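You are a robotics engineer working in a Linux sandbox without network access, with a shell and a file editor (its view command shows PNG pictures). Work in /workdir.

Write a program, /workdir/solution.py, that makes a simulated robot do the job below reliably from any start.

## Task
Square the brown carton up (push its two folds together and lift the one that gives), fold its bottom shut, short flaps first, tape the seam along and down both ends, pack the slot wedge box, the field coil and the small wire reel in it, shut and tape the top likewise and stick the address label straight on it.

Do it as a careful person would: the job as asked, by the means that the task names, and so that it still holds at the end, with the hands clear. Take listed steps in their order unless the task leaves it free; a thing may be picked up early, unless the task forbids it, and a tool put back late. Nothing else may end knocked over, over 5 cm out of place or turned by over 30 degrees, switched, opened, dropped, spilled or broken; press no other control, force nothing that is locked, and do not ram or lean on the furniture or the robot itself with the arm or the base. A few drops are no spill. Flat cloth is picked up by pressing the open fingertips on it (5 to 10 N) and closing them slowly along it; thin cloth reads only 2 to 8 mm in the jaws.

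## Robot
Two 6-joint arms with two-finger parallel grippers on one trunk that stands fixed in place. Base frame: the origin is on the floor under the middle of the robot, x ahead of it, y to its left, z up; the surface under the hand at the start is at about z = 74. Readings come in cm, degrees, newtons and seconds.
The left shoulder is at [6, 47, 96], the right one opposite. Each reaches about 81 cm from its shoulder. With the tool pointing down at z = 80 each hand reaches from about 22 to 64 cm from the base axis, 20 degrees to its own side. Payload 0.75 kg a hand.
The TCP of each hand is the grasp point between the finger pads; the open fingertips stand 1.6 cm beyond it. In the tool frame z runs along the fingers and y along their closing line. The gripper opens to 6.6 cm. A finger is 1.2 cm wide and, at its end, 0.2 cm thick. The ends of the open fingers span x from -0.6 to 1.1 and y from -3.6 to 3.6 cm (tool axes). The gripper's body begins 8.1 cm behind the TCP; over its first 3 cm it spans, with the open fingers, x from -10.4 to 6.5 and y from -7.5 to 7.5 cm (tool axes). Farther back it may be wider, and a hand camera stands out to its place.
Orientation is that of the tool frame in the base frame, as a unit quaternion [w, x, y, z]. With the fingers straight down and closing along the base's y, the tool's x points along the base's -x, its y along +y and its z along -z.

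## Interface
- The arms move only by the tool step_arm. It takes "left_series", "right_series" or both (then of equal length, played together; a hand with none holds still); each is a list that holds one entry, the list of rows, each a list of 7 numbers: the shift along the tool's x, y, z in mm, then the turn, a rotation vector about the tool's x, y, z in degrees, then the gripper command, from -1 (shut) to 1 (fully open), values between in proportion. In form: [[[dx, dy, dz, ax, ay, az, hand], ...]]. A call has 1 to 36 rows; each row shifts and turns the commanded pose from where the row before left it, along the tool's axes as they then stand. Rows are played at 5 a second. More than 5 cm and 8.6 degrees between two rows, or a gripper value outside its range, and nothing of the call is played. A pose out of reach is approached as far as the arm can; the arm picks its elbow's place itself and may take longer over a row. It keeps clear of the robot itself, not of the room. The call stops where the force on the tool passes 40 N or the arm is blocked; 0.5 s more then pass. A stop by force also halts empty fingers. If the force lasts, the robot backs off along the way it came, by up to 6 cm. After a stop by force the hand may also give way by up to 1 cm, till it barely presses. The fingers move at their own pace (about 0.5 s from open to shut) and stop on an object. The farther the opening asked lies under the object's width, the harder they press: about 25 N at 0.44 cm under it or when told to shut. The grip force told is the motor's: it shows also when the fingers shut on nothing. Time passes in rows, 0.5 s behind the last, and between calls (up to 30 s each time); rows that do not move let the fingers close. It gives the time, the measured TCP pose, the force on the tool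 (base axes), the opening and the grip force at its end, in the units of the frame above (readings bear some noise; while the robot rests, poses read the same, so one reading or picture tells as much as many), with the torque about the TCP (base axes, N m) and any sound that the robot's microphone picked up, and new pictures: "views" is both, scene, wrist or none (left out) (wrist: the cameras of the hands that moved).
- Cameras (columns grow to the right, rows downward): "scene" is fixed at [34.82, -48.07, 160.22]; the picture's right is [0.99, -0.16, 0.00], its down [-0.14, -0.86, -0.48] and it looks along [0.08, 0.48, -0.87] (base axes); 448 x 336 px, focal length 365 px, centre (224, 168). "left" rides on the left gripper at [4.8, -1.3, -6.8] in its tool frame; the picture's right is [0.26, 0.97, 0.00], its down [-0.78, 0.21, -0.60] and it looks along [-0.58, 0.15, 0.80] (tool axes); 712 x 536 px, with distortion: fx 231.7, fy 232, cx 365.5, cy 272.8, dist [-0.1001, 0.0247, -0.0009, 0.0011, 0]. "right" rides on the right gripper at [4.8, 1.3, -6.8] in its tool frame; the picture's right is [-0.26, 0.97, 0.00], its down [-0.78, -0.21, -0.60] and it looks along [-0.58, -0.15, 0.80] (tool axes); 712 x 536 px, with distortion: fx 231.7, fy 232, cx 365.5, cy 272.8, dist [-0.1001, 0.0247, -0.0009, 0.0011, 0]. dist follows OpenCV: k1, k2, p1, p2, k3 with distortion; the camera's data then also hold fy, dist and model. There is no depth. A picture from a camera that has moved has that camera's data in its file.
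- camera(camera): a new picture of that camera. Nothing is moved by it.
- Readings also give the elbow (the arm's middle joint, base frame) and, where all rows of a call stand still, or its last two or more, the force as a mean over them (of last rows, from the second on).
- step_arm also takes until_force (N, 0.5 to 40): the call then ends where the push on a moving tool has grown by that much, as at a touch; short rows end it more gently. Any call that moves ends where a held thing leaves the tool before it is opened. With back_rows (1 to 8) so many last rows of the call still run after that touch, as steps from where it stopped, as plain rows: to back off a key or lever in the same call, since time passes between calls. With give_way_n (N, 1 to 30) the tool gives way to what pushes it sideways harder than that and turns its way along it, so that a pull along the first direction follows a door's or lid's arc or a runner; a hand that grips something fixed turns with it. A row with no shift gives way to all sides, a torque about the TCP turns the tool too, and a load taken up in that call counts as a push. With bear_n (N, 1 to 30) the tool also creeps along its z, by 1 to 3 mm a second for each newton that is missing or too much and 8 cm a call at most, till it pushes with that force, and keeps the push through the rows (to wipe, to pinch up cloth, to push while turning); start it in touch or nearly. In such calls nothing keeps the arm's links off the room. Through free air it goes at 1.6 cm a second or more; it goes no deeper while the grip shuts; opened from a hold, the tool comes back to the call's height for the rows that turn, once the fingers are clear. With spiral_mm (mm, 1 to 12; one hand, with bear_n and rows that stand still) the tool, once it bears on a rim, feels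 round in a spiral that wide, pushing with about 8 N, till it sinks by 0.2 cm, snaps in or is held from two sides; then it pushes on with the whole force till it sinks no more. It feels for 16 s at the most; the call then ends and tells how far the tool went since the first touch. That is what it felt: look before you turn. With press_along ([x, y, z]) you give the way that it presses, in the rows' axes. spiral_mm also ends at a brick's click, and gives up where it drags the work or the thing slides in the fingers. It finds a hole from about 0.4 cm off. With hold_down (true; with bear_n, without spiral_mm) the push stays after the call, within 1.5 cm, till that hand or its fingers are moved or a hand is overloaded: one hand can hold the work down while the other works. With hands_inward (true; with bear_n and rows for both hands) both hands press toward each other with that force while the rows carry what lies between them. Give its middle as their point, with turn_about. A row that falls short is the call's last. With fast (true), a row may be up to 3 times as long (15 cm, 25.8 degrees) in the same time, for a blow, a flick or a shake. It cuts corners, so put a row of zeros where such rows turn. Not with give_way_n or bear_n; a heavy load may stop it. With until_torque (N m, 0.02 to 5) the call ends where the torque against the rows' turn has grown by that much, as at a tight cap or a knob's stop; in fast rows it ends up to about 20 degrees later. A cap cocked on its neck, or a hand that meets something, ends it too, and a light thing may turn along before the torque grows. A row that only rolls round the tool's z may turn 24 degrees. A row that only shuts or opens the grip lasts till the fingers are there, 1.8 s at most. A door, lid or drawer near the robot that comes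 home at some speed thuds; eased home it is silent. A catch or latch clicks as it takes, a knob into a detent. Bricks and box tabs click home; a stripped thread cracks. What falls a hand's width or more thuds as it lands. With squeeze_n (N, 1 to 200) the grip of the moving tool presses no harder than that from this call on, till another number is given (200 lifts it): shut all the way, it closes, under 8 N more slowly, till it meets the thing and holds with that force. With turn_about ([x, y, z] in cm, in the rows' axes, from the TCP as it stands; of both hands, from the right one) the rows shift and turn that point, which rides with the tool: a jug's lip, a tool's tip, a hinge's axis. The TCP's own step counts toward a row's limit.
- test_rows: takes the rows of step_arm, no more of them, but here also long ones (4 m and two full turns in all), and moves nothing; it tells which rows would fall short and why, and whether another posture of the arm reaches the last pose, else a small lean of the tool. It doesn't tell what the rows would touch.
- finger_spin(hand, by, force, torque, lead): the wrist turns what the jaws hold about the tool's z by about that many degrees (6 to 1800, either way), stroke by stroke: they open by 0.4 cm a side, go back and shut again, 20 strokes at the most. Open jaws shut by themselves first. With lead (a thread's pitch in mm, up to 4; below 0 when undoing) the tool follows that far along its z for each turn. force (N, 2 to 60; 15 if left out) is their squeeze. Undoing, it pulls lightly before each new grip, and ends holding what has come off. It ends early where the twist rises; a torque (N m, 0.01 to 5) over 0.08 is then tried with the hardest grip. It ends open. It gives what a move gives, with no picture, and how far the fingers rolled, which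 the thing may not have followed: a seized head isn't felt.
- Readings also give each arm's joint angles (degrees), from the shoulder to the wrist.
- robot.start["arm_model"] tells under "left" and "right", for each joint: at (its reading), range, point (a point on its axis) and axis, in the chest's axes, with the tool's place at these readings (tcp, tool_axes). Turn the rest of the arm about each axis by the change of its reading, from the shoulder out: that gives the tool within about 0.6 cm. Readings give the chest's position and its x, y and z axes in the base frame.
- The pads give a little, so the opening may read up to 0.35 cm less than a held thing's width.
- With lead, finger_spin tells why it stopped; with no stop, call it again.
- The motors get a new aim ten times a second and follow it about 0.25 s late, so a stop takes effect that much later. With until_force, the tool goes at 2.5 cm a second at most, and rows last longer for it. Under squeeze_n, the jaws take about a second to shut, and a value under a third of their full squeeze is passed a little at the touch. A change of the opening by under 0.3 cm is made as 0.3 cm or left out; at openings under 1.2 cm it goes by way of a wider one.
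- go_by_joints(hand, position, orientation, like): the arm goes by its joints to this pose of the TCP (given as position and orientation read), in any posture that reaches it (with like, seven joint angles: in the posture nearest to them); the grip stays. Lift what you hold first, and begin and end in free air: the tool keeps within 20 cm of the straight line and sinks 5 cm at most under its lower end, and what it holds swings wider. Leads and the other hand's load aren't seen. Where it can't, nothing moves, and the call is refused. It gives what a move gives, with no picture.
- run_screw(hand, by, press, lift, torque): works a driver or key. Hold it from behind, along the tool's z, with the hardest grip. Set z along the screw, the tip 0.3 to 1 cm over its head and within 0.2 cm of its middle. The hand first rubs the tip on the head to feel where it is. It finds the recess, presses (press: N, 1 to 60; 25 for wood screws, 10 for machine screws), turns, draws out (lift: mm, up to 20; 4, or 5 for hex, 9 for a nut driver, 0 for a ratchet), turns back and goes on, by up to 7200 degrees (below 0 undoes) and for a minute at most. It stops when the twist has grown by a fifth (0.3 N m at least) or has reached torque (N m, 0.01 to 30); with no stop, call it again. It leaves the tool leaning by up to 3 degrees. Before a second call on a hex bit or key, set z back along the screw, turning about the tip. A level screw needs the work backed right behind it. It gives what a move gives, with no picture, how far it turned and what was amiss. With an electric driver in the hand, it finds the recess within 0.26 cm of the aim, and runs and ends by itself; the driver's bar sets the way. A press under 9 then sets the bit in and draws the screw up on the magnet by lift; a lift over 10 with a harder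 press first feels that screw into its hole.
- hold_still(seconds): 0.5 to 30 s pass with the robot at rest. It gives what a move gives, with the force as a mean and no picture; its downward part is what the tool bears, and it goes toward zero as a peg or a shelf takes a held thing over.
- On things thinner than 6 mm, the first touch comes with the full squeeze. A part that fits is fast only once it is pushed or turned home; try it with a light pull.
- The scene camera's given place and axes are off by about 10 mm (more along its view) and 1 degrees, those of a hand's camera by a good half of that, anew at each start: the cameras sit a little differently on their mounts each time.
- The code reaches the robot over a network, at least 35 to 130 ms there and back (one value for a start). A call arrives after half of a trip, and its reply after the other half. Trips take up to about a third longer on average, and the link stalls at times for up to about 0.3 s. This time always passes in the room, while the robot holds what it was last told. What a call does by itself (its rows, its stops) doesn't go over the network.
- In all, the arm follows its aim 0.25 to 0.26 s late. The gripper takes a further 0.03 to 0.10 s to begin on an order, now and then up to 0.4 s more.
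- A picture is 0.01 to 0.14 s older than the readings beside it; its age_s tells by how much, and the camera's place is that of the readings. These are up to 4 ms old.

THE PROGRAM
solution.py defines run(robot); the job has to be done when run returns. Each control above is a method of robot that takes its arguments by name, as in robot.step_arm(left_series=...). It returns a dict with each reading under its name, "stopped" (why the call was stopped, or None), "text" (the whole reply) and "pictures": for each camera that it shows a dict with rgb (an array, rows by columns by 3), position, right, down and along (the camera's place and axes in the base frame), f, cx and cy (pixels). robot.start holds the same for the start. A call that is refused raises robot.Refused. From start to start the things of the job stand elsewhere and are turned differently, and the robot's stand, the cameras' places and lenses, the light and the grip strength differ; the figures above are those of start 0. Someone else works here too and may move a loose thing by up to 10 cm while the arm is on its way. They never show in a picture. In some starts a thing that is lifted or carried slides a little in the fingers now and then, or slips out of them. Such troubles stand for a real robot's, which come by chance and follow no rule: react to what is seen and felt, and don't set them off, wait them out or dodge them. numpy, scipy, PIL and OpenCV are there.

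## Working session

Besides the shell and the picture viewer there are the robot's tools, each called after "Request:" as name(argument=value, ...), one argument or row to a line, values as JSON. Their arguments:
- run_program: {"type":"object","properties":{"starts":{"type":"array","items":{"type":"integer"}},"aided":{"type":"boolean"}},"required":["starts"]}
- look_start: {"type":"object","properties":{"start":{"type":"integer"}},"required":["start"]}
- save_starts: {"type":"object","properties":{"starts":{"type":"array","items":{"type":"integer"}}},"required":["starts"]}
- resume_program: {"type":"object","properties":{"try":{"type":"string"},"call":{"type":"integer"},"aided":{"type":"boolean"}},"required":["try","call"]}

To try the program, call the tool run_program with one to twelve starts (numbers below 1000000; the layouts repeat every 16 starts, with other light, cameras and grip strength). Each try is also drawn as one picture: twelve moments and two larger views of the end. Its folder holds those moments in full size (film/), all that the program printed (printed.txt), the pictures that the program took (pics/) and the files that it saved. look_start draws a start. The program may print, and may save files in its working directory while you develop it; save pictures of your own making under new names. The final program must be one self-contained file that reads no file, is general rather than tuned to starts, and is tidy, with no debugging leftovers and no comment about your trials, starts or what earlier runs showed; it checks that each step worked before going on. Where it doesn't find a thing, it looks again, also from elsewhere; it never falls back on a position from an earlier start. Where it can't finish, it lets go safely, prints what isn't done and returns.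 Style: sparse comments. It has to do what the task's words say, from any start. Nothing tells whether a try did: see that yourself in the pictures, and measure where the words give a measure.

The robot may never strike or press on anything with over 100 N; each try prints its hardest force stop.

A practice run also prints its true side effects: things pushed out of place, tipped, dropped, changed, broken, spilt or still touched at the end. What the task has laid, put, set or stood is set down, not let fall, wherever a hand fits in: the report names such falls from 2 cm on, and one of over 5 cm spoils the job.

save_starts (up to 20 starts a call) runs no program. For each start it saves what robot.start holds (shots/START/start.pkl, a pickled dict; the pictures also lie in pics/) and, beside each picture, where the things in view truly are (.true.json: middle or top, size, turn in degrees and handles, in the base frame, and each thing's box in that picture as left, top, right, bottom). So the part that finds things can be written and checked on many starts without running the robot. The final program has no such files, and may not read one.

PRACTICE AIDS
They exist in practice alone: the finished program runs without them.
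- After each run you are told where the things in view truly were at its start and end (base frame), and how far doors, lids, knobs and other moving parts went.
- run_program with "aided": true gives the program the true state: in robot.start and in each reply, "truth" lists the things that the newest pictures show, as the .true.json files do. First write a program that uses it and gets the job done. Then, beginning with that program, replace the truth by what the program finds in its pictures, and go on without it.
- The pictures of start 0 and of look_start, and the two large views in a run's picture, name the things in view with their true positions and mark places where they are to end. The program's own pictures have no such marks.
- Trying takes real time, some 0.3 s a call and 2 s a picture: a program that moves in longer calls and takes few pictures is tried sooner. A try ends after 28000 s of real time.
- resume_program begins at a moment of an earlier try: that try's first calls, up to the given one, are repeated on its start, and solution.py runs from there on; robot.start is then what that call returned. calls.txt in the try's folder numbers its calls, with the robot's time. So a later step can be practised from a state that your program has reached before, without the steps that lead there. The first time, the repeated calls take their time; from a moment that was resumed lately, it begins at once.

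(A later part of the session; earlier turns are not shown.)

```bash
cd /workdir; sed -n 420,800p job.py
```

```text
        self.note("in")
        for width, along in ((4, 7.2), (2.3, 8.6), (1.0, 9.7)):
            self.move(speed=4, rest=1, **each(lambda h: (hands(along, -3.6, width)[h], grip_for(width))))
        self.note("creased")
        creased = max(map(self.width, HANDS)) < 3
        self.move(rest=1, **each(lambda h: (hands(5.3, -3.4)[h], 1)))
        self.go(**hands(5.5, 9))
        self.box[[3, 4, 6]] = 0, 90, 90
        return creased

    def fold_long_flaps(self):
        def pushed(angle, out=0.0):
            def hand(h):
                inward = vec(0, side(h) * cos(angle), -sin(angle))
                point = vec(0, -side(h) * (7.4 - 5.2 * sin(angle)), 5.2 * cos(angle) - 0.2) - (0.6 + out) * inward
                force = 0 if out else 4 * np.clip(angle / 30, 0, 1) + 3 * (angle > 85)
                return (self.top @ tip_at(point, downward(X, 0, -side(h) * 32))).pushing(self.top.R @ inward * force)
            return each(hand)

        first, (one, other) = min(self.box[5], self.box[7], 0), self.box[[5, 7]]
        sprung = [(a, one, b, other) for a, b in ((0, 0), (0, 90), (90, 0)) if max(one, other) < 25]
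        self.approach(lambda: raised(pushed(first, 2.5), 5), lambda: self.see_box(*sprung), 1)
        if min(self.box[4], self.box[6]) < 55:
            return
        self.go(tol=0.3, **pushed(first, 2))
        self.move(speed=7, **series([pushed(a) for a in np.linspace(first + 8, 97, 9)]))
        self.note("long")
        self.go(speed=8, **series([pushed(70, 0.5), pushed(45, 2.5), pushed(35, 9)]))
        self.box[[5, 7]] = 46
        self.see_box((90, 0, 90, 0), (90, 0, 90, 46), (90, 46, 90, 0))

    def fold(self):
        for _ in attempts("the flaps did not fold", 4):
            if max(self.box[5], self.box[7]) < 25:
                self.set_in_place()
                if not self.fold_short_flaps():
                    continue
            self.fold_long_flaps()
            if min(self.box[4], self.box[6]) >= 55 and min(self.box[5], self.box[7]) > 25:
                return

    # ------------------------------------------------------------ taping

    def gun_grip(self, gun):
        """The grip on the lying gun, rolled about the handle if the arm is too short for it."""
        for roll in range(0, 30, 3):
            pose = placed(gun, TABLE + 2.9) @ GRIP.turned(X, -roll)
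            if np.linalg.norm(pose.back(HAND_LEN).p - shoulder("right")) < 58.5:
                break
        return pose

    def see_gun(self):
        self.gun = self.look("the tape gun", ["right"], TABLE + 3, lying_gun, self.gun, (3, 3, 10), 11, cell=0.7)

    def gun_is_home(self):
        return np.all(np.abs(wrap(self.gun - self.gun_home)) < (2.8, 2.8, 20))

    def gun_lost(self):
        if self.width("right") < 1.2:
            self.gun = vec(*(self.at("right") @ self.held.inv()).p[:2], self.gun[2])
            self.release("right", 2.7)
        return self.load["right"] is None

    def take_gun(self):
        untouched = self.gun_is_home()
        for attempt in attempts("the tape gun could not be picked up", 5):
            left_at = self.gun
            self.approach(lambda: dict(right=self.gun_grip(self.gun) + 11 * Z), self.see_gun, 0.5)
            if untouched and np.any(np.abs(self.gun - left_at) > (1.5, 1.5, 8)):
                self.gun_home = self.gun
            grip = self.gun_grip(self.gun)
            self.go(right=grip + 4 * Z, tol=0.3)
            if attempt > 1 or not self.moved("right", lying_gun, self.gun):
                untouched = False
                self.go(right=grip, speed=6, tol=0.3)
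                self.move(right=-1, rest=3)
                if 1.7 < self.width("right") < 2.8:
                    self.places["right"] = self.gun_grip(self.gun_home)
                    self.hold_gun(GRIP)
                    self.move(right=grip + 8 * Z, speed=6)
                    self.go(right=grip + 20 * Z)
                    if self.width("right") > 1.5:
                        return
                self.release("right", 2.7)
            self.rise(grip.p[2] + 11, "right")

    def hold_gun(self, held):
        self.held, self.load["right"] = held, (4.5, held.inv() @ vec(2, 0, 0), held.inv() @ ROLLER)

    def rolling(self, along, height, tilt, push=0, press=0):
        """The right hand, with the gun's roller there in the seam's frame and its handle tilted forward."""
        nose = -vec(sin(tilt), 0, cos(tilt))
        R = np.column_stack([nose, np.cross(Y, nose), Y])
        return (self.top @ Pose(vec(along, 0, height) - R @ ROLLER, R) @ self.held).pushing(self.top.R @ vec(push, 0, -press))

    def see_gun_in_hand(self):
        """The gun turns in the fingers under its own weight."""
        hand, gun = self.at("right"), self.held.inv()
        model = lambda v: gun_at(hand @ offset(v) @ gun)
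        fit = Fit(self.errors, self.shots("scene", *HANDS), model, np.zeros(6), (0.8, 0.4, 0.8, 3, 12, 3))
        self.report(fit, model)
        if fit.grade > 0.4:
            self.hold_gun((offset(fit.values) @ gun).inv())

    def lay_tape(self):
        """Up one end, along the seam and down the other, never rolling backward; tilting the gun back cuts the tape."""
        def astride(height, force=0):
            return (self.top @ tip_at(vec(3, 0, height), downward(-Y, 35))).pushing(-force * Z)

        def beside(height, force=0, across=-4.8):
            return (self.top @ tip_at(vec(-1, across, height), downward(X, 0, -35))).pushing(-force * Z)

        def bear(pose, force, rest=0):
            R = self.aim("right").toward(pose, 0.5).R
            self.move(right=pose, speed=5, rest=rest, bear_n=force, press_along=[float(v) for v in R.T @ -Z])
            self.note("bear", "left")

        G = self.rolling
        self.travel(grip=1, left=astride(9))
        self.move(left=[astride(4, 1), astride(2, 3), astride(0.5, 8), astride(0, 14)], speed=6)
        self.box[4:] = 90
        for extra in (0, 0.6, 1.2):
            self.travel(right=G(-18, 4, 0), speed=14)
            while self.gun_lost():
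                self.rise(self.top.p[2] + 12, "right")
                self.take_gun()
                self.travel(right=G(-18, 4, 0), speed=14)
            self.see_gun_in_hand()
            self.note("start", "left")
            self.go(right=[G(-15, 0, 0), G(-14, -5.5, 0)], tol=0.4)
            self.heard, wall = [], extra - 11.7
            self.move(speed=5, right=[G(wall, -4.6, 0), G(wall, -3.4, 0, 7)])
            self.note("wall", "left")
            self.move(speed=5, right=G(wall, 0, 0, 7))
            if self.heard[-1:] == ["rip"] or extra > 1:
                break
            self.go(right=G(-15, 1, 0))
        self.move(speed=5, right=[G(wall + 0.2, 2, 0, 4), G(-10.5, 3, 0, 1.5), G(-9.3, 2.8, 0, 1)])
        self.heard = []
        self.move(speed=5, right=G(-8.7, 1.2, 0, 1, 7))
        for force in (3, 6, 9):
            if not self.heard:
                bear(G(-8.7, 1.2, 0, 1, 7), force, 2)
        self.note("landed", "left")
        bear(G(-4, 1.2, 5, 0, 7), 5)
        self.go(left=[astride(0), astride(0).back(5), astride(0).back(5) - 12 * self.top.R[:, 1]])
        self.travel(left=beside(4, across=-9))
        bear(G(6, 1.2, 42, 0, 7), 2)
        self.go(left=beside(3))
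        self.move(left=[beside(0.3, 3), beside(0, 14)], speed=6)
        bear(G(9, 1.2, 45, 0, 7), 2)
        self.move(speed=5, right=G(13.3, 1.2, 48, 0, 7))
        self.learn("right", gain=1)
        self.go(right=G(13.8, -0.8, 56))
        self.note("beyond")
        self.move(speed=5, right=[G(12.3, -0.9, 56), G(11.3, -1.6, 56, -8), G(11.3, -2.3, 56, -8)])
        self.note("down")
        whole, self.heard = "snap" not in self.heard, []
        self.move(speed=5, right=G(11.3, -3.3, 38, -8))
        for tilt in (26, 20, 14):
            self.move(speed=5, right=G(11.3, -3.6, tilt, -8))
            if "snap" in self.heard:
                break
        self.note("cut")
        self.move(speed=5, right=G(14.3, -3.3, 35))
        self.go(right=[G(14.3, 6, 35), G(-5, 10, 10) - 12 * Y])
        self.go(left=[beside(0), beside(5, across=-9)])
        return whole

    def put_gun_back(self):
        for _ in attempts("the tape gun is not back in its place"):
            self.put_back("right")
            self.gun = self.gun_home
            self.see_gun()
            if self.gun_is_home():
                return
            self.take_gun()

    def taped(self):
        """Whether the flaps are down and the seam, from end to end, is warmer in tone than the card beside it."""
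        self.rise(95, "right")
        self.travel(right=seeing("right", self.top @ vec(-22, 7, 9), self.top @ vec(-10.5, 0, -1)))
        self.see_box((90, 50, 90, 50), (90, 50, 90, 90), (90, 90, 90, 50))
        places = [vec(e, 0, 0) for e in np.linspace(-9.5, 9.5, 11)] + [vec(e, 0, z) for e in (-LONG, LONG) for z in (-1.2, -3)]
        signs = [max(shot.tape_sign(self.top, place) for shot in self.seen) for place in places]
        self.note("signs %s" % np.round(signs, 2).tolist())
        self.rise(self.top.p[2] + 12)
        return min(self.box[5], self.box[7]) > 75 and min(signs) > 0.13

    def tape(self):
        for again in attempts("the tape did not hold along the seam", 4):
            self.rise(self.top.p[2] + 10)
            self.take_gun()
            whole = self.lay_tape()
            self.travel(left=seeing("left", self.top @ vec(20, -16, 6), self.top @ vec(9, 0, -2)))
            self.put_gun_back()
            if self.taped() and (whole or again):
                return

    # ------------------------------------------------------------ packing

    def pack(self):
        self.set_in_place()
        self.spread()
        self.travel(right=seeing("right", self.top.p + (10, -34, 22), self.top.p, -Y))
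        for good in GOODS:
            self.pack_one(*good)

    def in_carton(self, model, on_side):
        self.travel(grip=1, left=seeing("left", self.top @ vec(8, -5, 20), self.top @ vec(0, 0, -8), self.top.R[:, 0]))
        fit = self.match(self.shots("left"), lambda v: model(v, TABLE + 0.6), np.r_[self.box[:3], on_side], (3, 3, 10, 0),
                         8, range(-90, 90, 10), 0.5)
        self.note("packed")
        return fit.grade > 0.38 and fit.count > 15 and np.all(np.abs(placed(self.box).inv() @ vec(*fit.values[:2], 0)) < (LONG, WIDE, 1))

    def pack_one(self, name, model, height, width, along, place):
        def grip():
            v = self.goods[name]
            way = Y if model is reel else rot(Z, 90 + wrap(v[2] - 90, 180))[:, 0]
            return tip_at(vec(v[0], v[1], TABLE + 0.6 + height - 1.8 + 0.6 * v[3]) + along * way, leaning(pointing(-Z, way), way, 25))

        def see():
            guesses = [np.r_[self.goods[name][:3], on_side] for on_side in range(1 + (model is wedge_box and attempt > 0))]
            self.goods[name] = self.look(name, ["left"], TABLE + 3, on_board, guesses, (3, 3, 10, 0), 11, cell=0.5)

        def inside():
            R = downward(-Y, 25, 18) if model is reel else downward(-X, -4 * np.sign(place[0]), -25)
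            return placed(self.box, TABLE + 0.6 * self.goods[name][3]) @ tip_at(vec(*place), R)

        def holding():
            if self.width("left") < 2:
                self.goods[name][:2] = self.at("left").p[:2]
            return self.width("left") >= 2

        def carry():
            """Gives whether the thing was still in the fingers when they reached the carton's floor."""
            self.places["left"] = grip()
            self.go(left=grip() + 20 * Z)
            for shift in (0, 0.8, -0.8):
                if not holding():
                    return False
                self.approach(lambda: dict(left=inside() + 19 * Z), lambda: self.see_box(hands=["right"]), None)
                if not holding():
                    return False
                goal = inside() + shift * self.top.R[:, 1]
                self.go(left=goal + 15 * Z, tol=0.3)
                self.move(left=goal, speed=8)
                self.note("release")
                if self.at("left").p[2] < goal.p[2] + 1.5:
                    return holding()
                self.go(left=goal + 19 * Z)
            raise Failed(name + " did not go into the carton")

        def take(strict):
            self.go(left=grip() + 4 * Z, tol=0.3)
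            if strict and self.moved("left", on_board, self.goods[name]):
                return False
            self.go(left=grip(), speed=6)
            if strict and self.at("left").gap(grip())[0] > 1:
                return False
            self.move(left=-1, rest=3)
            return abs(self.width("left") - width + 1.2 * self.goods[name][3]) < (0.45 if strict else 1.3)

        on_board = lambda v: model(v, TABLE + 0.6)
        for attempt in attempts(name + " could not be packed", 6):
            if self.at("left").p[2] > TABLE + 18:
                self.travel(left=grip() + 20 * Z)
            self.approach(lambda: dict(left=grip() + 10 * Z), see, 1)
            if not take(attempt < 3):
                self.move(left=1, rest=2)
                self.rise(TABLE + 13, "left")
                continue
            arrived = carry()
            self.release("left", 0.9)
            self.rise(TABLE + 23, "left")
            if arrived or self.in_carton(model, self.goods[name][3]):
                return

    # ------------------------------------------------------------ the label

    def label_grip(self, pitch):
        """The fingers on the label's free end, which is bent up to their slope at the feeder's lip."""
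        slope = rot(Y, pitch)
        return tip_at(-2.5 * X - 0.5 * slope[:, 0], slope @ rot(Z, self.askew) @ pointing(X, -Y))

    def see_label_in_hand(self):
        """The label as it usually hangs in the fingers, else in any way."""
        hanging = self.at("right") @ self.label_grip(-9).inv()
        model, shots = lambda v: label_at(hanging @ offset(v)), self.shots("scene", "left")
        for doubt, least in (((1, 1.5, 0.4, 3, 2, 4), 0.75), ((1, 1.5, 1, 8, 10, 15), 0.6)):
            fits = []
            for along in (-0.6, 0.3, 1.2):
                for shot in shots:
                    shot.correct(shot.effect @ self.errors.mean)
                fits.append(Fit(self.errors, shots, model, along * np.eye(6)[0], doubt, np.zeros(6), 2.5))
            fit = max(fits, key=lambda fit: fit.grade)
            self.report(fit, model)
            if fit.grade > least:
                return hanging @ offset(fit.values)

    def peel_label(self):
        """Take the label by its free end and hold it over the carton; gives where it then is."""
        def grip():
            return placed(self.feeder, LABEL_HEIGHT) @ self.label_grip(51)

        def see():
            """The label is taken askew where the wrist would else be stretched straight."""
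            self.feeder = self.look("the label", ["right"], LABEL_HEIGHT, feeder, self.feeder, (3, 3, 10), 11, cell=0.7)
            for self.askew in range(0, -30, -2):
                q = np.array([joints_for("right", pose) for pose in (grip().back(2) + 5 * Z, grip().back(2), grip().back(-1))])
                if q[:, 4].min() > 15 and -148 < q[:, 3].min() < 0:
                    break

        for _ in attempts("the label could not be taken", 4):
            self.overlook(vec(*self.feeder[:2], LABEL_HEIGHT - 6), ["right"], 70)
            see()
            self.approach(lambda: dict(right=grip().back(2) + 5 * Z), see, grip_for(5.4))
            self.go(right=grip().back(2), tol=0.3)
            self.go(right=grip().back(-1), speed=4)
            self.note("pinch", "right")
            closing = ((0.95, 4.2), (0.6, 3.7), (0.35, 3.1), (0.15, 2.5), (0, 1.9), (0, 1.3), (0, 0))
            self.move(right=[(grip().back(-ahead), grip_for(width)) for ahead, width in closing], rest=3)
            self.note("shut", "right")
            way = placed(self.feeder).R[:, 0]
            self.go(right=[grip() - 0.5 * way + 2.5 * Z, grip() + 6 * Z, grip() + 5 * way + 14 * Z], speed=6)
            self.note("peeled", "scene", "right")
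            laid = self.top @ LABEL_PLACE
            self.overlook(laid.p, ["left"], -50)
            self.travel(right=laid @ self.label_grip(25) + 8 * Z)
            seen = self.see_label_in_hand()
            if seen is not None:
                return seen

    def label(self):
        """The left hand presses the label on; the right one opens and rears up to peel its finger off the glue."""
        def dab(along, height, force=0):
            return (self.top @ tip_at(LABEL_PLACE.p + (along, 0, height), downward(X, 13, -36))).pushing(-force * Z)

        def press(before, along, force):
            self.go(left=[dab(before, 2.5), dab(along, 2.5)], tol=0.4)
            self.move(left=[dab(along, 0.3, 3), dab(along, 0, force)], speed=5)

        def reared(back, pitch, width=3.0):
            pose = hand.turned(laid.R[:, 1], pitch, hand @ TIP) + back * self.top.R[:, 0] + 0.8 * Z
            return pose + pose.R[:, 1] * np.sign(pose.R[2, 1]) * (width - 1.4) / 2, grip_for(width)

        seen, laid = self.peel_label(), self.top @ LABEL_PLACE
        end = seen @ vec(-3.2, 0, 0)
        hand = self.at("right").turned(Z, wrap(heading(laid.R[:, 0]) - heading(seen.R[:, 0])), end) + (laid @ vec(-3.2, 0, 0) - end)
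        self.go(right=hand + 7 * Z, tol=0.3)
        self.note("aligned", "scene", "left")
        self.move(right=hand + 0.8 * Z, speed=4)
        self.travel(left=dab(-3, 9), grip=grip_for(2.5))
        press(-3, -3, 10)
        self.note("pressed", "scene", "left")
        press(-3, -6.8, 14)
        self.move(right=reared(0, 0, 1.4), rest=1)
        for attempt in attempts("the label did not come off the finger"):
            pitch = 45 + 8 * attempt
            self.move(right=[reared(0.3, 12, 2), reared(0.5, pitch - 20), reared(0.8, pitch - 5), reared(2, pitch), reared(3.5, pitch)],
                      speed=3, spin=20)
            self.note("reared", "scene", "right")
            if (self.aim("right") @ TIP - self.at("right") @ TIP) @ self.top.R[:, 0] < 0.9:
                break
        clear = reared(4.5, 45)[0] + 5 * Z
        self.go(right=[clear, clear + 10 * self.top.R[:, 1] + 3 * Z])
        self.park("right")
        for before, along in ((-6.8, 0), (0, 3.2)):
            press(before, along, 9)
        self.go(left=dab(along, 10))
        self.overlook(laid.p, ["left"], -50)
        stuck = self.look("the label on the carton", ["left"], laid.p[2], lambda v: label_at(placed(v, laid.p[2])),
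                          (*laid.p[:2], heading(laid.R[:, 0])), (3, 3, 10), 4, cell=0.5)
        self.note("done", "scene", "left")
        self.park("left")
        if abs(wrap(stuck[2] - self.box[2], 180)) > 8:
            raise Failed("the label is not straight")

    def note(self, text, *cams):
        pass
```

```bash
cd /workdir; cat vis.py
```

```text
from core import *
from copy import copy
from itertools import product

TABLE, LABEL_HEIGHT = 74.0, 81.5


def ramp(v, lo, hi):
    return np.clip((v - lo) / (hi - lo), 0, 1).astype(np.float32)


def tones(rgb):
    """Per pixel: warmth (red over blue), greenness and lightness, all logarithmic."""
    L = np.log(cv2.GaussianBlur(rgb.astype(np.float32), (0, 0), 0.7) + 6)
    return np.dstack([L[..., 0] - L[..., 2], L[..., 1] - (L[..., 0] + L[..., 2]) / 2, L.mean(2)])


def table_tone(view, tone, usual):
    """The table's tone in a view; once that camera's usual one is known, only its lightness is taken anew."""
    grid = np.stack(np.meshgrid(np.arange(24, 60, 0.5), np.arange(-55, 55, 0.5), [TABLE]), -1)[:, :, 0]
    s = view.sample(grid, tone)
    if usual is None:
        bare = s[(np.abs(grid[..., 1]) >= 19) & (s[..., 2] > 0)]
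        bare = bare[bare[:, 2] > np.percentile(bare[:, 2], 90) - 0.45]
        usual = np.median(bare, 0)
        for spread in (0.1, 0.05, 0.05):
            usual = np.median(bare[np.linalg.norm(bare[:, :2] - usual[:2], axis=1) < spread], 0)
    s = s[(s[..., 2] > usual[2] - 0.7) & (np.linalg.norm(s[..., :2] - usual[:2], axis=-1) < 0.04)]
    return vec(*usual[:2], np.median(s[:, 2])) if len(s) > 150 else usual


COLOURS = {
    "card": lambda w, g, l: ramp(w, 0.12, 0.28) * ramp(g, -0.16, -0.1),
    "orange": lambda w, g, l: ramp(w, 0.2, 0.5) * ramp(g, -0.16, -0.1),
    "blue": lambda w, g, l: ramp(-w, 0.3, 0.5) * ramp(-g, -0.1, -0.05),
    "teal": lambda w, g, l: ramp(-w, 0.2, 0.5) * ramp(g, 0.02, 0.08) * ramp(-g, -0.3, -0.2),
    "green": lambda w, g, l: ramp(g, 0.17, 0.3),
    "cream": lambda w, g, l: ramp(w + 0.3 * l, 0.02, 0.11) * ramp(l, -0.2, -0.05) * ramp(-w, -0.35, -0.25),
    "white": lambda w, g, l: ramp(l - 1.5 * w, 0.08, 0.28) * ramp(w, -0.35, -0.22),
    "slate": lambda w, g, l: ramp(-l, 0.3, 0.6) * ramp(-w, -0.05, 0.05) * ramp(w, -0.55, -0.4),
    "dark": lambda w, g, l: ramp(-l, 0.55, 1.05),
    "coal": lambda w, g, l: ramp(-l, 0.45, 0.85) * ramp(w, -0.55, -0.38) * ramp(-w, -0.4, -0.2),
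    "warm": lambda w, g, l: w,
    "none": lambda w, g, l: np.zeros_like(l),
    "hidden": lambda w, g, l: (((l < -0.75) & (w < 0.17) & (w > -0.4))
                               | ((l < -0.35) & (w < -0.07) & (w > -0.25))).astype(np.float32),
}


class Shot(View):
    """A view whose colours are taken against the table's and whose place a fit may correct."""

    def __init__(self, pic, white, effect, play, pivot=None):
        super().__init__(pic)
        self.told, self.maps, self.effect, self.play = self.pose, {}, effect, play
        self.pivot = self.pose.p if pivot is None else pivot
        tone = tones(self.rgb)
        self.white = table_tone(self, tone, white)
        self.tone = tone - self.white
        self.correct(np.zeros(6))

    def correct(self, slip):
        self.slip, self.pose = np.array(slip, float), slipped(self.told, slip, self.pivot)

    def map(self, name):
        if name not in self.maps:
            self.maps[name] = COLOURS[name](*np.moveaxis(self.tone, 2, 0))
        return self.maps[name]

    def read(self, name, pixels, outside=0.0):
        uv = np.clip(pixels, -1e4, 1e4).astype(np.float32)
        return cv2.remap(self.map(name), uv[..., 0], uv[..., 1], cv2.INTER_LINEAR, borderValue=outside)

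    def tape_sign(self, top, place):
        """How much warmer in tone the middle of the seam is at that place than the card on both sides."""
        flat = place[2] == 0
        if (self.pose.p - top @ place) @ (Z if flat else top.R[:, 0] * np.sign(place[0])) < 2:
            return 0.0
        tones = []
        for across in ((-1.4, -0.8, 0.8, 1.4), (-5.5, -4.5, 4.5, 5.5)):
            points = [[place + n * Y + d * (X if flat else Z) for n in across] for d in (-0.3, 0, 0.3)]
            uv = self.project(top @ points)
            card = self.read("card", uv) > 0.5
            tones.append(np.median(self.read("warm", uv)[card]) if card.sum() > 4 else np.nan)
        return float(np.nan_to_num(tones[0] - tones[1]))


class Outline:
    """Points along the border that some faces of one colour have in a view."""

    def __init__(self, shot, faces, step):
        corners = np.concatenate(faces)
        a = np.arange(len(corners))
        starts = np.cumsum([0] + [len(f) for f in faces])
        b = np.concatenate([np.roll(a[i:j], -1) for i, j in zip(starts, starts[1:])])
        lengths = np.linalg.norm(corners[a] - corners[b], axis=1)
        count = np.ceil(lengths / step + 1e-6).astype(int)
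        self.a, self.b = np.repeat(a, count), np.repeat(b, count)
        self.t = np.concatenate([(np.arange(n) + 0.5) / n for n in count])[:, None]
        rim = shot.project(self.points(faces, self.t - 0.5 / np.repeat(count, count)[:, None]))
        mask = np.zeros(shot.rgb.shape[:2], np.uint8)
        for i, j in zip(starts, starts[1:]):
            ring = rim[(self.a >= i) & (self.a < j)]
            cv2.fillPoly(mask, [np.int32(np.clip(ring, -3000, 3000) * 8)], 255, shift=3)
        points = self.points(faces)
        uv = shot.project(points)
        along = shot.project(self.points(faces, self.t + 0.01)) - uv
        normal = along[:, ::-1] * (1, -1) / (np.linalg.norm(along, axis=1, keepdims=True) + 1e-9)
        probe = np.float32(np.clip(uv[:, None] + normal[:, None] * vec(-2.5, 2.5)[:, None], -1e4, 1e4))
        one, other = cv2.remap(mask, probe[..., 0], probe[..., 1], cv2.INTER_NEAREST).T > 0
        depth = (shot.pose.inv() @ points)[:, 2]
        keep = (one != other) & (depth > 2) & np.all((uv > 5) & (uv < vec(*mask.shape[::-1]) - 6), 1)
        self.normal = (normal * np.where(one, 1, -1)[:, None])[keep]
        self.a, self.b, self.t, self.uv = self.a[keep], self.b[keep], self.t[keep], uv[keep]
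        self.share = np.repeat(lengths / count / step, count)[keep]
        self.scale = shot.K[0, 0] / np.linalg.norm(points[keep] - shot.pose.p, axis=1)

    def points(self, faces, t=None):
        corners, t = np.concatenate(faces), self.t if t is None else t
        return corners[self.a] * (1 - t) + corners[self.b] * t

    def match(self, shot, colour, reach, hidden):
        """Pixels from each point to the colour's edge, whether one was found, and whether it could be seen."""
        w, most = 3, int(min(60, reach * self.scale.max())) + 2
        line = self.uv[:, None] + self.normal[:, None] * np.arange(-most - w + 0.5, most + w + 3)[:, None]
        total = np.pad(np.cumsum(shot.read(colour, line), 1), ((0, 0), (1, 0)))
        blind = np.pad(np.cumsum(shot.read(hidden, line, 1.0), 1), ((0, 0), (1, 0)))
        at = np.arange(w, 2 * most + w + 1)
        off = (at - most - w) / (reach * self.scale[:, None] + 2)
        step = (2 * total[:, at] - total[:, at - w] - total[:, at + w]) / w
        step[(blind[:, at + w + 3] - blind[:, at] > 2.5) | (np.abs(off) > 1)] = 0
        rows, best = np.arange(len(line)), np.argmax(step - 0.3 * off ** 2, 1)
        shift = best - most - w + total[rows, best + 2 * w] - total[rows, best]
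        found = step[rows, best] > 0.5
        return shift, found, found | (blind[:, most + 2 * w + 3] - blind[:, most] < 2.5)


def search(shots, model, values, radius, turns, cell):
    """The place (values[:3]: x, y, turn) within radius where the model's outline fits the views best."""
    grid = np.stack(np.meshgrid(*[np.arange(-int(radius / cell), radius / cell + 0.01) * cell] * 2, [0]), -1).reshape(-1, 3)
    best = (-np.inf, values)
    for turn in turns:
        tried = values + np.eye(len(values))[2] * turn
        score = -0.02 * np.linalg.norm(grid, axis=1) ** 2 / radius - 0.005 * abs(turn)
        for shot, (faces, colour, hidden) in product(shots, model(tried)):
            line = Outline(shot, faces, 2 * cell)
            if len(line.t):
                uv = shot.project(line.points(faces) + grid[:, None])
                gap = line.normal * (0.8 * cell * line.scale[:, None] + 1)
                clear = 1 - np.maximum(shot.read(hidden, uv - gap, 1.0), shot.read(hidden, uv + gap, 1.0))
                edge = shot.read(colour, uv - gap) - shot.read(colour, uv + gap)
                score = score + (clear * (edge - 0.2)) @ line.share
        if score.max() > best[0]:
            best = (score.max(), tried + np.pad(grid[score.argmax(), :2], (0, len(values) - 2)))
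    return best


def align(shot, model, values):
    """Shift a view whose place is still doubtful so that the model lies on what it shows."""
    seen = search([shot], model, values, 6, range(-8, 9, 4), 0.7)[1]
    pose = placed(values) @ placed(seen).inv() @ shot.pose
    Q = pose.R @ shot.told.R.T
    shot.correct(np.r_[pose.p - shot.pivot - Q @ (shot.told.p - shot.pivot), rotvec(Q)])


def refine(shots, model, values, expected, doubt, slips, spread, reach):
    """Fit the model's values and the views' slips to the edges, both drawn toward what is expected of them."""
    values, free = np.array(values, float), np.flatnonzero(doubt)
    prior = block_diag(np.diag(np.array(doubt, float)[free] ** -2), np.linalg.inv(spread))
    for reach in np.geomspace(reach, 0.45, 4 + int(2 * reach)):
        parts = model(values)
        nudged = [model(values + 0.05 * np.eye(len(values))[i]) for i in free]
        rows, misses, grades = [np.zeros((0, len(prior)))], [np.zeros(0)], []
        for k, shot in enumerate(shots):
            good = visible = 0
            for j, (faces, colour, hidden) in enumerate(parts):
                line = Outline(shot, faces, 0.6)
                if not len(line.t):
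                    continue
                shift, found, seen = line.match(shot, colour, reach, hidden)
                across = lambda points: ((shot.project(points) - line.uv) * line.normal).sum(1) / 0.05
                J, points, slip = np.zeros((len(shift), len(prior))), line.points(faces), shot.slip
                for i, other in enumerate(nudged):
                    J[:, i] = across(line.points(other[j][0]))
                for i in range(6):
                    shot.correct(slip + 0.05 * np.eye(6)[i])
                    J[:, len(free) + 6 * k + i] = across(points)
                shot.correct(slip)
                noise = 0.25 * line.scale + 1.2
                rows.append((J / noise[:, None])[found])
                misses.append((shift / noise)[found])
                good, visible = good + (found & (np.abs(shift) < 1.3 * noise)).sum(), visible + seen.sum()
            grades.append((good, visible))
        J, miss, step = np.vstack(rows), np.concatenate(misses), np.zeros(len(prior))
        pull = np.concatenate([(expected - values)[free], slips - np.concatenate([s.slip for s in shots])])
        for soft in (4 * reach, 2 * reach, 1.3 * reach, 1.3 * reach):
            trust = 1 / (1 + ((miss - J @ step) / soft) ** 2)
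            known = J.T @ (J * trust[:, None]) + prior
            step = np.linalg.solve(known, J.T @ (miss * trust) + prior @ pull)
        values[free] += step[:len(free)]
        for k, shot in enumerate(shots):
            shot.correct(shot.slip + step[len(free) + 6 * k:][:6])
    return values, np.array(grades), np.linalg.inv(known)[len(free):, len(free):]


class Fit:
    """A model laid on some shots. Kept, it also teaches the calibration."""

    def __init__(self, errors, shots, model, values, doubt, expected=None, reach=2.0):
        self.errors, self.shots = errors, shots
        self.effect = np.vstack([s.effect for s in shots])
        self.slips = self.effect @ errors.mean
        self.spread = self.effect @ errors.spread @ self.effect.T + np.diag(np.concatenate([s.play for s in shots]) ** 2)
        self.values, self.grades, self.left = refine(shots, model, values, values if expected is None else expected,
                                                     doubt, self.slips, self.spread, reach)
        self.change = np.concatenate([s.slip for s in shots]) - self.slips
        self.surprise = self.change @ np.linalg.solve(self.spread, self.change)
        self.count = self.grades[:, 0].sum()
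        self.grade = self.count / max(self.grades[:, 1].sum(), 1)
        self.clearest = np.max(self.grades[:, 0] / np.maximum(self.grades[:, 1], 40))

    def keep(self):
        gain = self.errors.spread @ self.effect.T @ np.linalg.inv(self.spread)
        self.errors.mean = self.errors.mean + gain @ self.change
        self.errors.spread = self.errors.spread - gain @ (self.spread - self.left) @ gain.T
        return self.values


# ---------------------------------------------------------------- shapes

LONG, WIDE, HIGH, FLAP = 10.67, 7.67, 5.06, 7.6


def placed(values, z=0.0):
    return Pose((values[0], values[1], z), rot(Z, values[2]))


def cuboid(lo, hi):
    c = np.array([[x, y, z] for x in (lo[0], hi[0]) for y in (lo[1], hi[1]) for z in (lo[2], hi[2])])
    return [c[list(i)] for i in ((0, 1, 3, 2), (4, 5, 7, 6), (0, 1, 5, 4), (2, 3, 7, 6), (0, 2, 6, 4), (1, 3, 7, 5))]


def tube(skew, upper, lower):
    """Faces of the carton about its middle: x along it, z through it. Flaps (+x, +y, -x, -y): degrees inward."""
    long, wide = 10.5 * X + 0.3 * rot(Z, -skew)[:, 0], 7.5 * rot(Z, -skew)[:, 1] + 0.3 * Y
    ring = [long - wide, long + wide, wide - long, -long - wide]
    faces = []
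    for i in range(4):
        a, b, high = ring[i], ring[(i + 1) % 4], HIGH if i % 2 else HIGH - 0.38
        faces.append(np.array([a - high * Z, b - high * Z, b + high * Z, a + high * Z]))
        along = unit(b - a)
        a, b = a + 0.45 * along, b - 0.45 * along
        for up, angles in ((Z, upper), (-Z, lower)):
            out = FLAP * (cos(angles[i]) * up + sin(angles[i]) * np.cross(Z, along))
            faces.append(np.array([a, b, b + out, a + out]) + high * up)
    return faces


def fingers(pose, width):
    faces = []
    for s in (-1, 1):
        tip, root = [[vec(0.3 + x * (0.56 + 0.23 * d), s * (width / 2 + y * d), 1.6 - d)
                      for x, y in ((-1, 0.06), (1, 0.06), (1, 0.39), (-1, 0.39))] for d in (0.01, 3)]
        faces += [pose @ np.array([tip[i - 1], tip[i], root[i], root[i - 1]]) for i in range(4)]
    return lambda v: [(faces, "dark", "none")]


def flat_carton(v):
    """Its x runs from the right fold to the left one."""
    panels = ((18, -3, 0.1, 0.1, 12.7), (-3, -18, 0.1, 0.7, 12.35), (18, 3, 0.7, 1.25, 12.35), (3, -18, 1.25, 1.25, 12.7))
    return [([placed(v, TABLE) @ [[a, -w, low], [a, w, low], [b, w, high], [b, -w, high]]
              for a, b, low, high, w in panels], "card", "hidden")]


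def lying_carton(v, lower=0):
    """Values: the middle and turn of the wall it lies on, and the skew. The end toward the robot is open."""
    frame = placed(v, TABLE + 0.35) @ Pose(7.5 * vec(sin(v[3]), 0, cos(v[3])), rot(X, -90))
    return [([frame @ f for f in tube(-v[3], [0] * 4, [lower] * 4)], "card", "hidden")]


def standing_carton(v, lower=0):
    """Values: x, y, turn, skew and the four upper flaps."""
    frame = placed(v, TABLE + HIGH + (0.15 if lower else FLAP + 0.05))
    return [([frame @ f for f in tube(v[3], v[4:8], [lower] * 4)], "card", "hidden")]


def disc(x, y, z, radius):
    a = np.radians(np.arange(0, 360, 20))
    return np.column_stack([x + radius * np.cos(a), y + radius * np.sin(a), np.full(len(a), z)])


def drum(x, y, low, high, radius):
    a, b = disc(x, y, low, radius), disc(x, y, high, radius)
    return [a, b] + [np.array([a[i - 1], a[i], b[i], b[i - 1]]) for i in range(len(a))]


def plate(x0, x1, y0, y1, z):
    return np.array([[x0, y0, z], [x1, y0, z], [x1, y1, z], [x0, y1, z]])


def posed(frame, *parts):
    return [([frame @ f for f in faces], colour, hidden) for faces, colour, hidden in parts]


def board(v):
    return posed(placed(v, TABLE), ([plate(-8.7, 8.7, -9.15, 9.15, 0.5)], "teal", "hidden"))


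def feeder(v):
    """About the middle of its label, x from the label's free end toward the feeder's back."""
    return posed(placed(v, LABEL_HEIGHT), ([plate(-5, 5, -3, 3, 0)], "white", "none"),
                 (cuboid((-2, -6, -7.5), (9.2, 6, -0.1)), "slate", "white"))


def gun_at(frame):
    """Its x runs toward the nose, its z along the roll's axle."""
    return posed(frame, (drum(3.55, 0.88, -2.3, 2.2, 5.4), "orange", "hidden"),
                 ([disc(3.55, 0.88, 2.3, 3.6)], "blue", "hidden"),
                 (cuboid((-15, -2.62, -1.35), (-2.6, -0.72, 1.35)), "blue", "hidden"))


def lying_gun(v):
    return gun_at(placed(v, TABLE + 2.9))


def wedge_box(v, floor):
    """The last value tells whether it stands on its narrow side."""
    half, high = (1.5, 4.2) if v[3] else (2.1, 3.0)
    return posed(placed(v, floor + high), ([plate(-4.25, 4.25, -half, -0.45 * half, 0)], "green", "hidden"),
                 ([plate(-4.25, 4.25, -0.45 * half, half, 0)], "white", "hidden"))


def coil(v, floor):
    top = disc(0, 0, 0, 0.9) @ rot(Z, 10)
    return posed(placed(v, floor + 3.2), ([top + np.sign(top.round(3)) * (1.7, 1.2, 0)], "cream", "hidden"))


def reel(v, floor):
    return posed(placed(v, floor + 3.8), ([disc(0, 0, 0, 2.6)], "coal", "none"),
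                 ([plate(-1.4, 1.4, -0.5, 0.5, 0)], "white", "none"))


def label_at(frame):
    return posed(frame, ([plate(-5, 5, -3, 3, 0)], "white", "hidden"))


# ---------------------------------------------------------------- looking

class Eyes(Rig):
    def __init__(self, robot):
        super().__init__(robot)
        self.white = {}

    def shot(self, camera, pic=None):
        pic = pic or self.robot.camera(camera=camera)["pictures"][camera]
        if camera == "scene":
            shot = Shot(pic, self.white.get(camera), np.eye(6, 42), np.full(6, 0.02))
        else:
            hand = self.read(camera)
            effect = self.errors.on_camera(camera, hand, vec(*pic["position"]))
            shot = Shot(pic, self.white.get(camera), effect + self.errors.on_tool(camera, self.joints(camera)),
                        vec(0.15, 0.15, 0.15, 0.35, 0.35, 0.35), hand.p)
        self.white.setdefault(camera, shot.white)
        shot.correct(shot.effect @ self.errors.mean)
        return shot

    def shots(self, *cameras):
        return [self.shot(c) for c in cameras]

    def learn_mount(self, hand, shot):
        """Where the open fingers show tells how the camera sits on the hand."""
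        view = copy(shot)
        view.effect, view.play = self.errors.on_camera(hand, self.read(hand), shot.told.p), np.full(6, 0.12)
        view.correct(view.effect @ self.errors.mean)
        fit = Fit(self.errors, [view], fingers(self.read(hand), self.width(hand)), np.zeros(1), [0], reach=1.5)
        if fit.grade > 0.6 and fit.surprise < 20:
            fit.keep()

    def match(self, shots, model, guesses, doubt, radius, turns, cell, lead=0):
        """The fit from the best of the guesses; the first one has a lead over the others."""
        for shot in shots:
            shot.correct(shot.effect @ self.errors.mean)
        rough = [s for s in shots if np.trace(s.effect @ self.errors.spread @ s.effect.T) > 12]
        found = [search([s for s in shots if s not in rough] or shots, model, guess, radius, turns, cell)
                 for guess in np.atleast_2d(np.array(guesses, float))]
        values = found[np.argmax([score + lead * (i == 0) for i, (score, _) in enumerate(found)])][1]
        for shot in rough:
            align(shot, model, values)
        fit = Fit(self.errors, shots, model, values, doubt, reach=2.5 * cell)
        self.report(fit, model)
        return fit

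    def find(self, shots, *how):
        """The model's values as the shots show them, or None."""
        fit = self.match(shots, *how)
        if (fit.grade < 0.6 and fit.clearest < 0.68) or fit.count < 15:
            return None
        return fit.keep() if fit.grade > 0.75 and fit.surprise < 8 + 7 * len(shots) else fit.values

    def report(self, fit, model):
        pass
```

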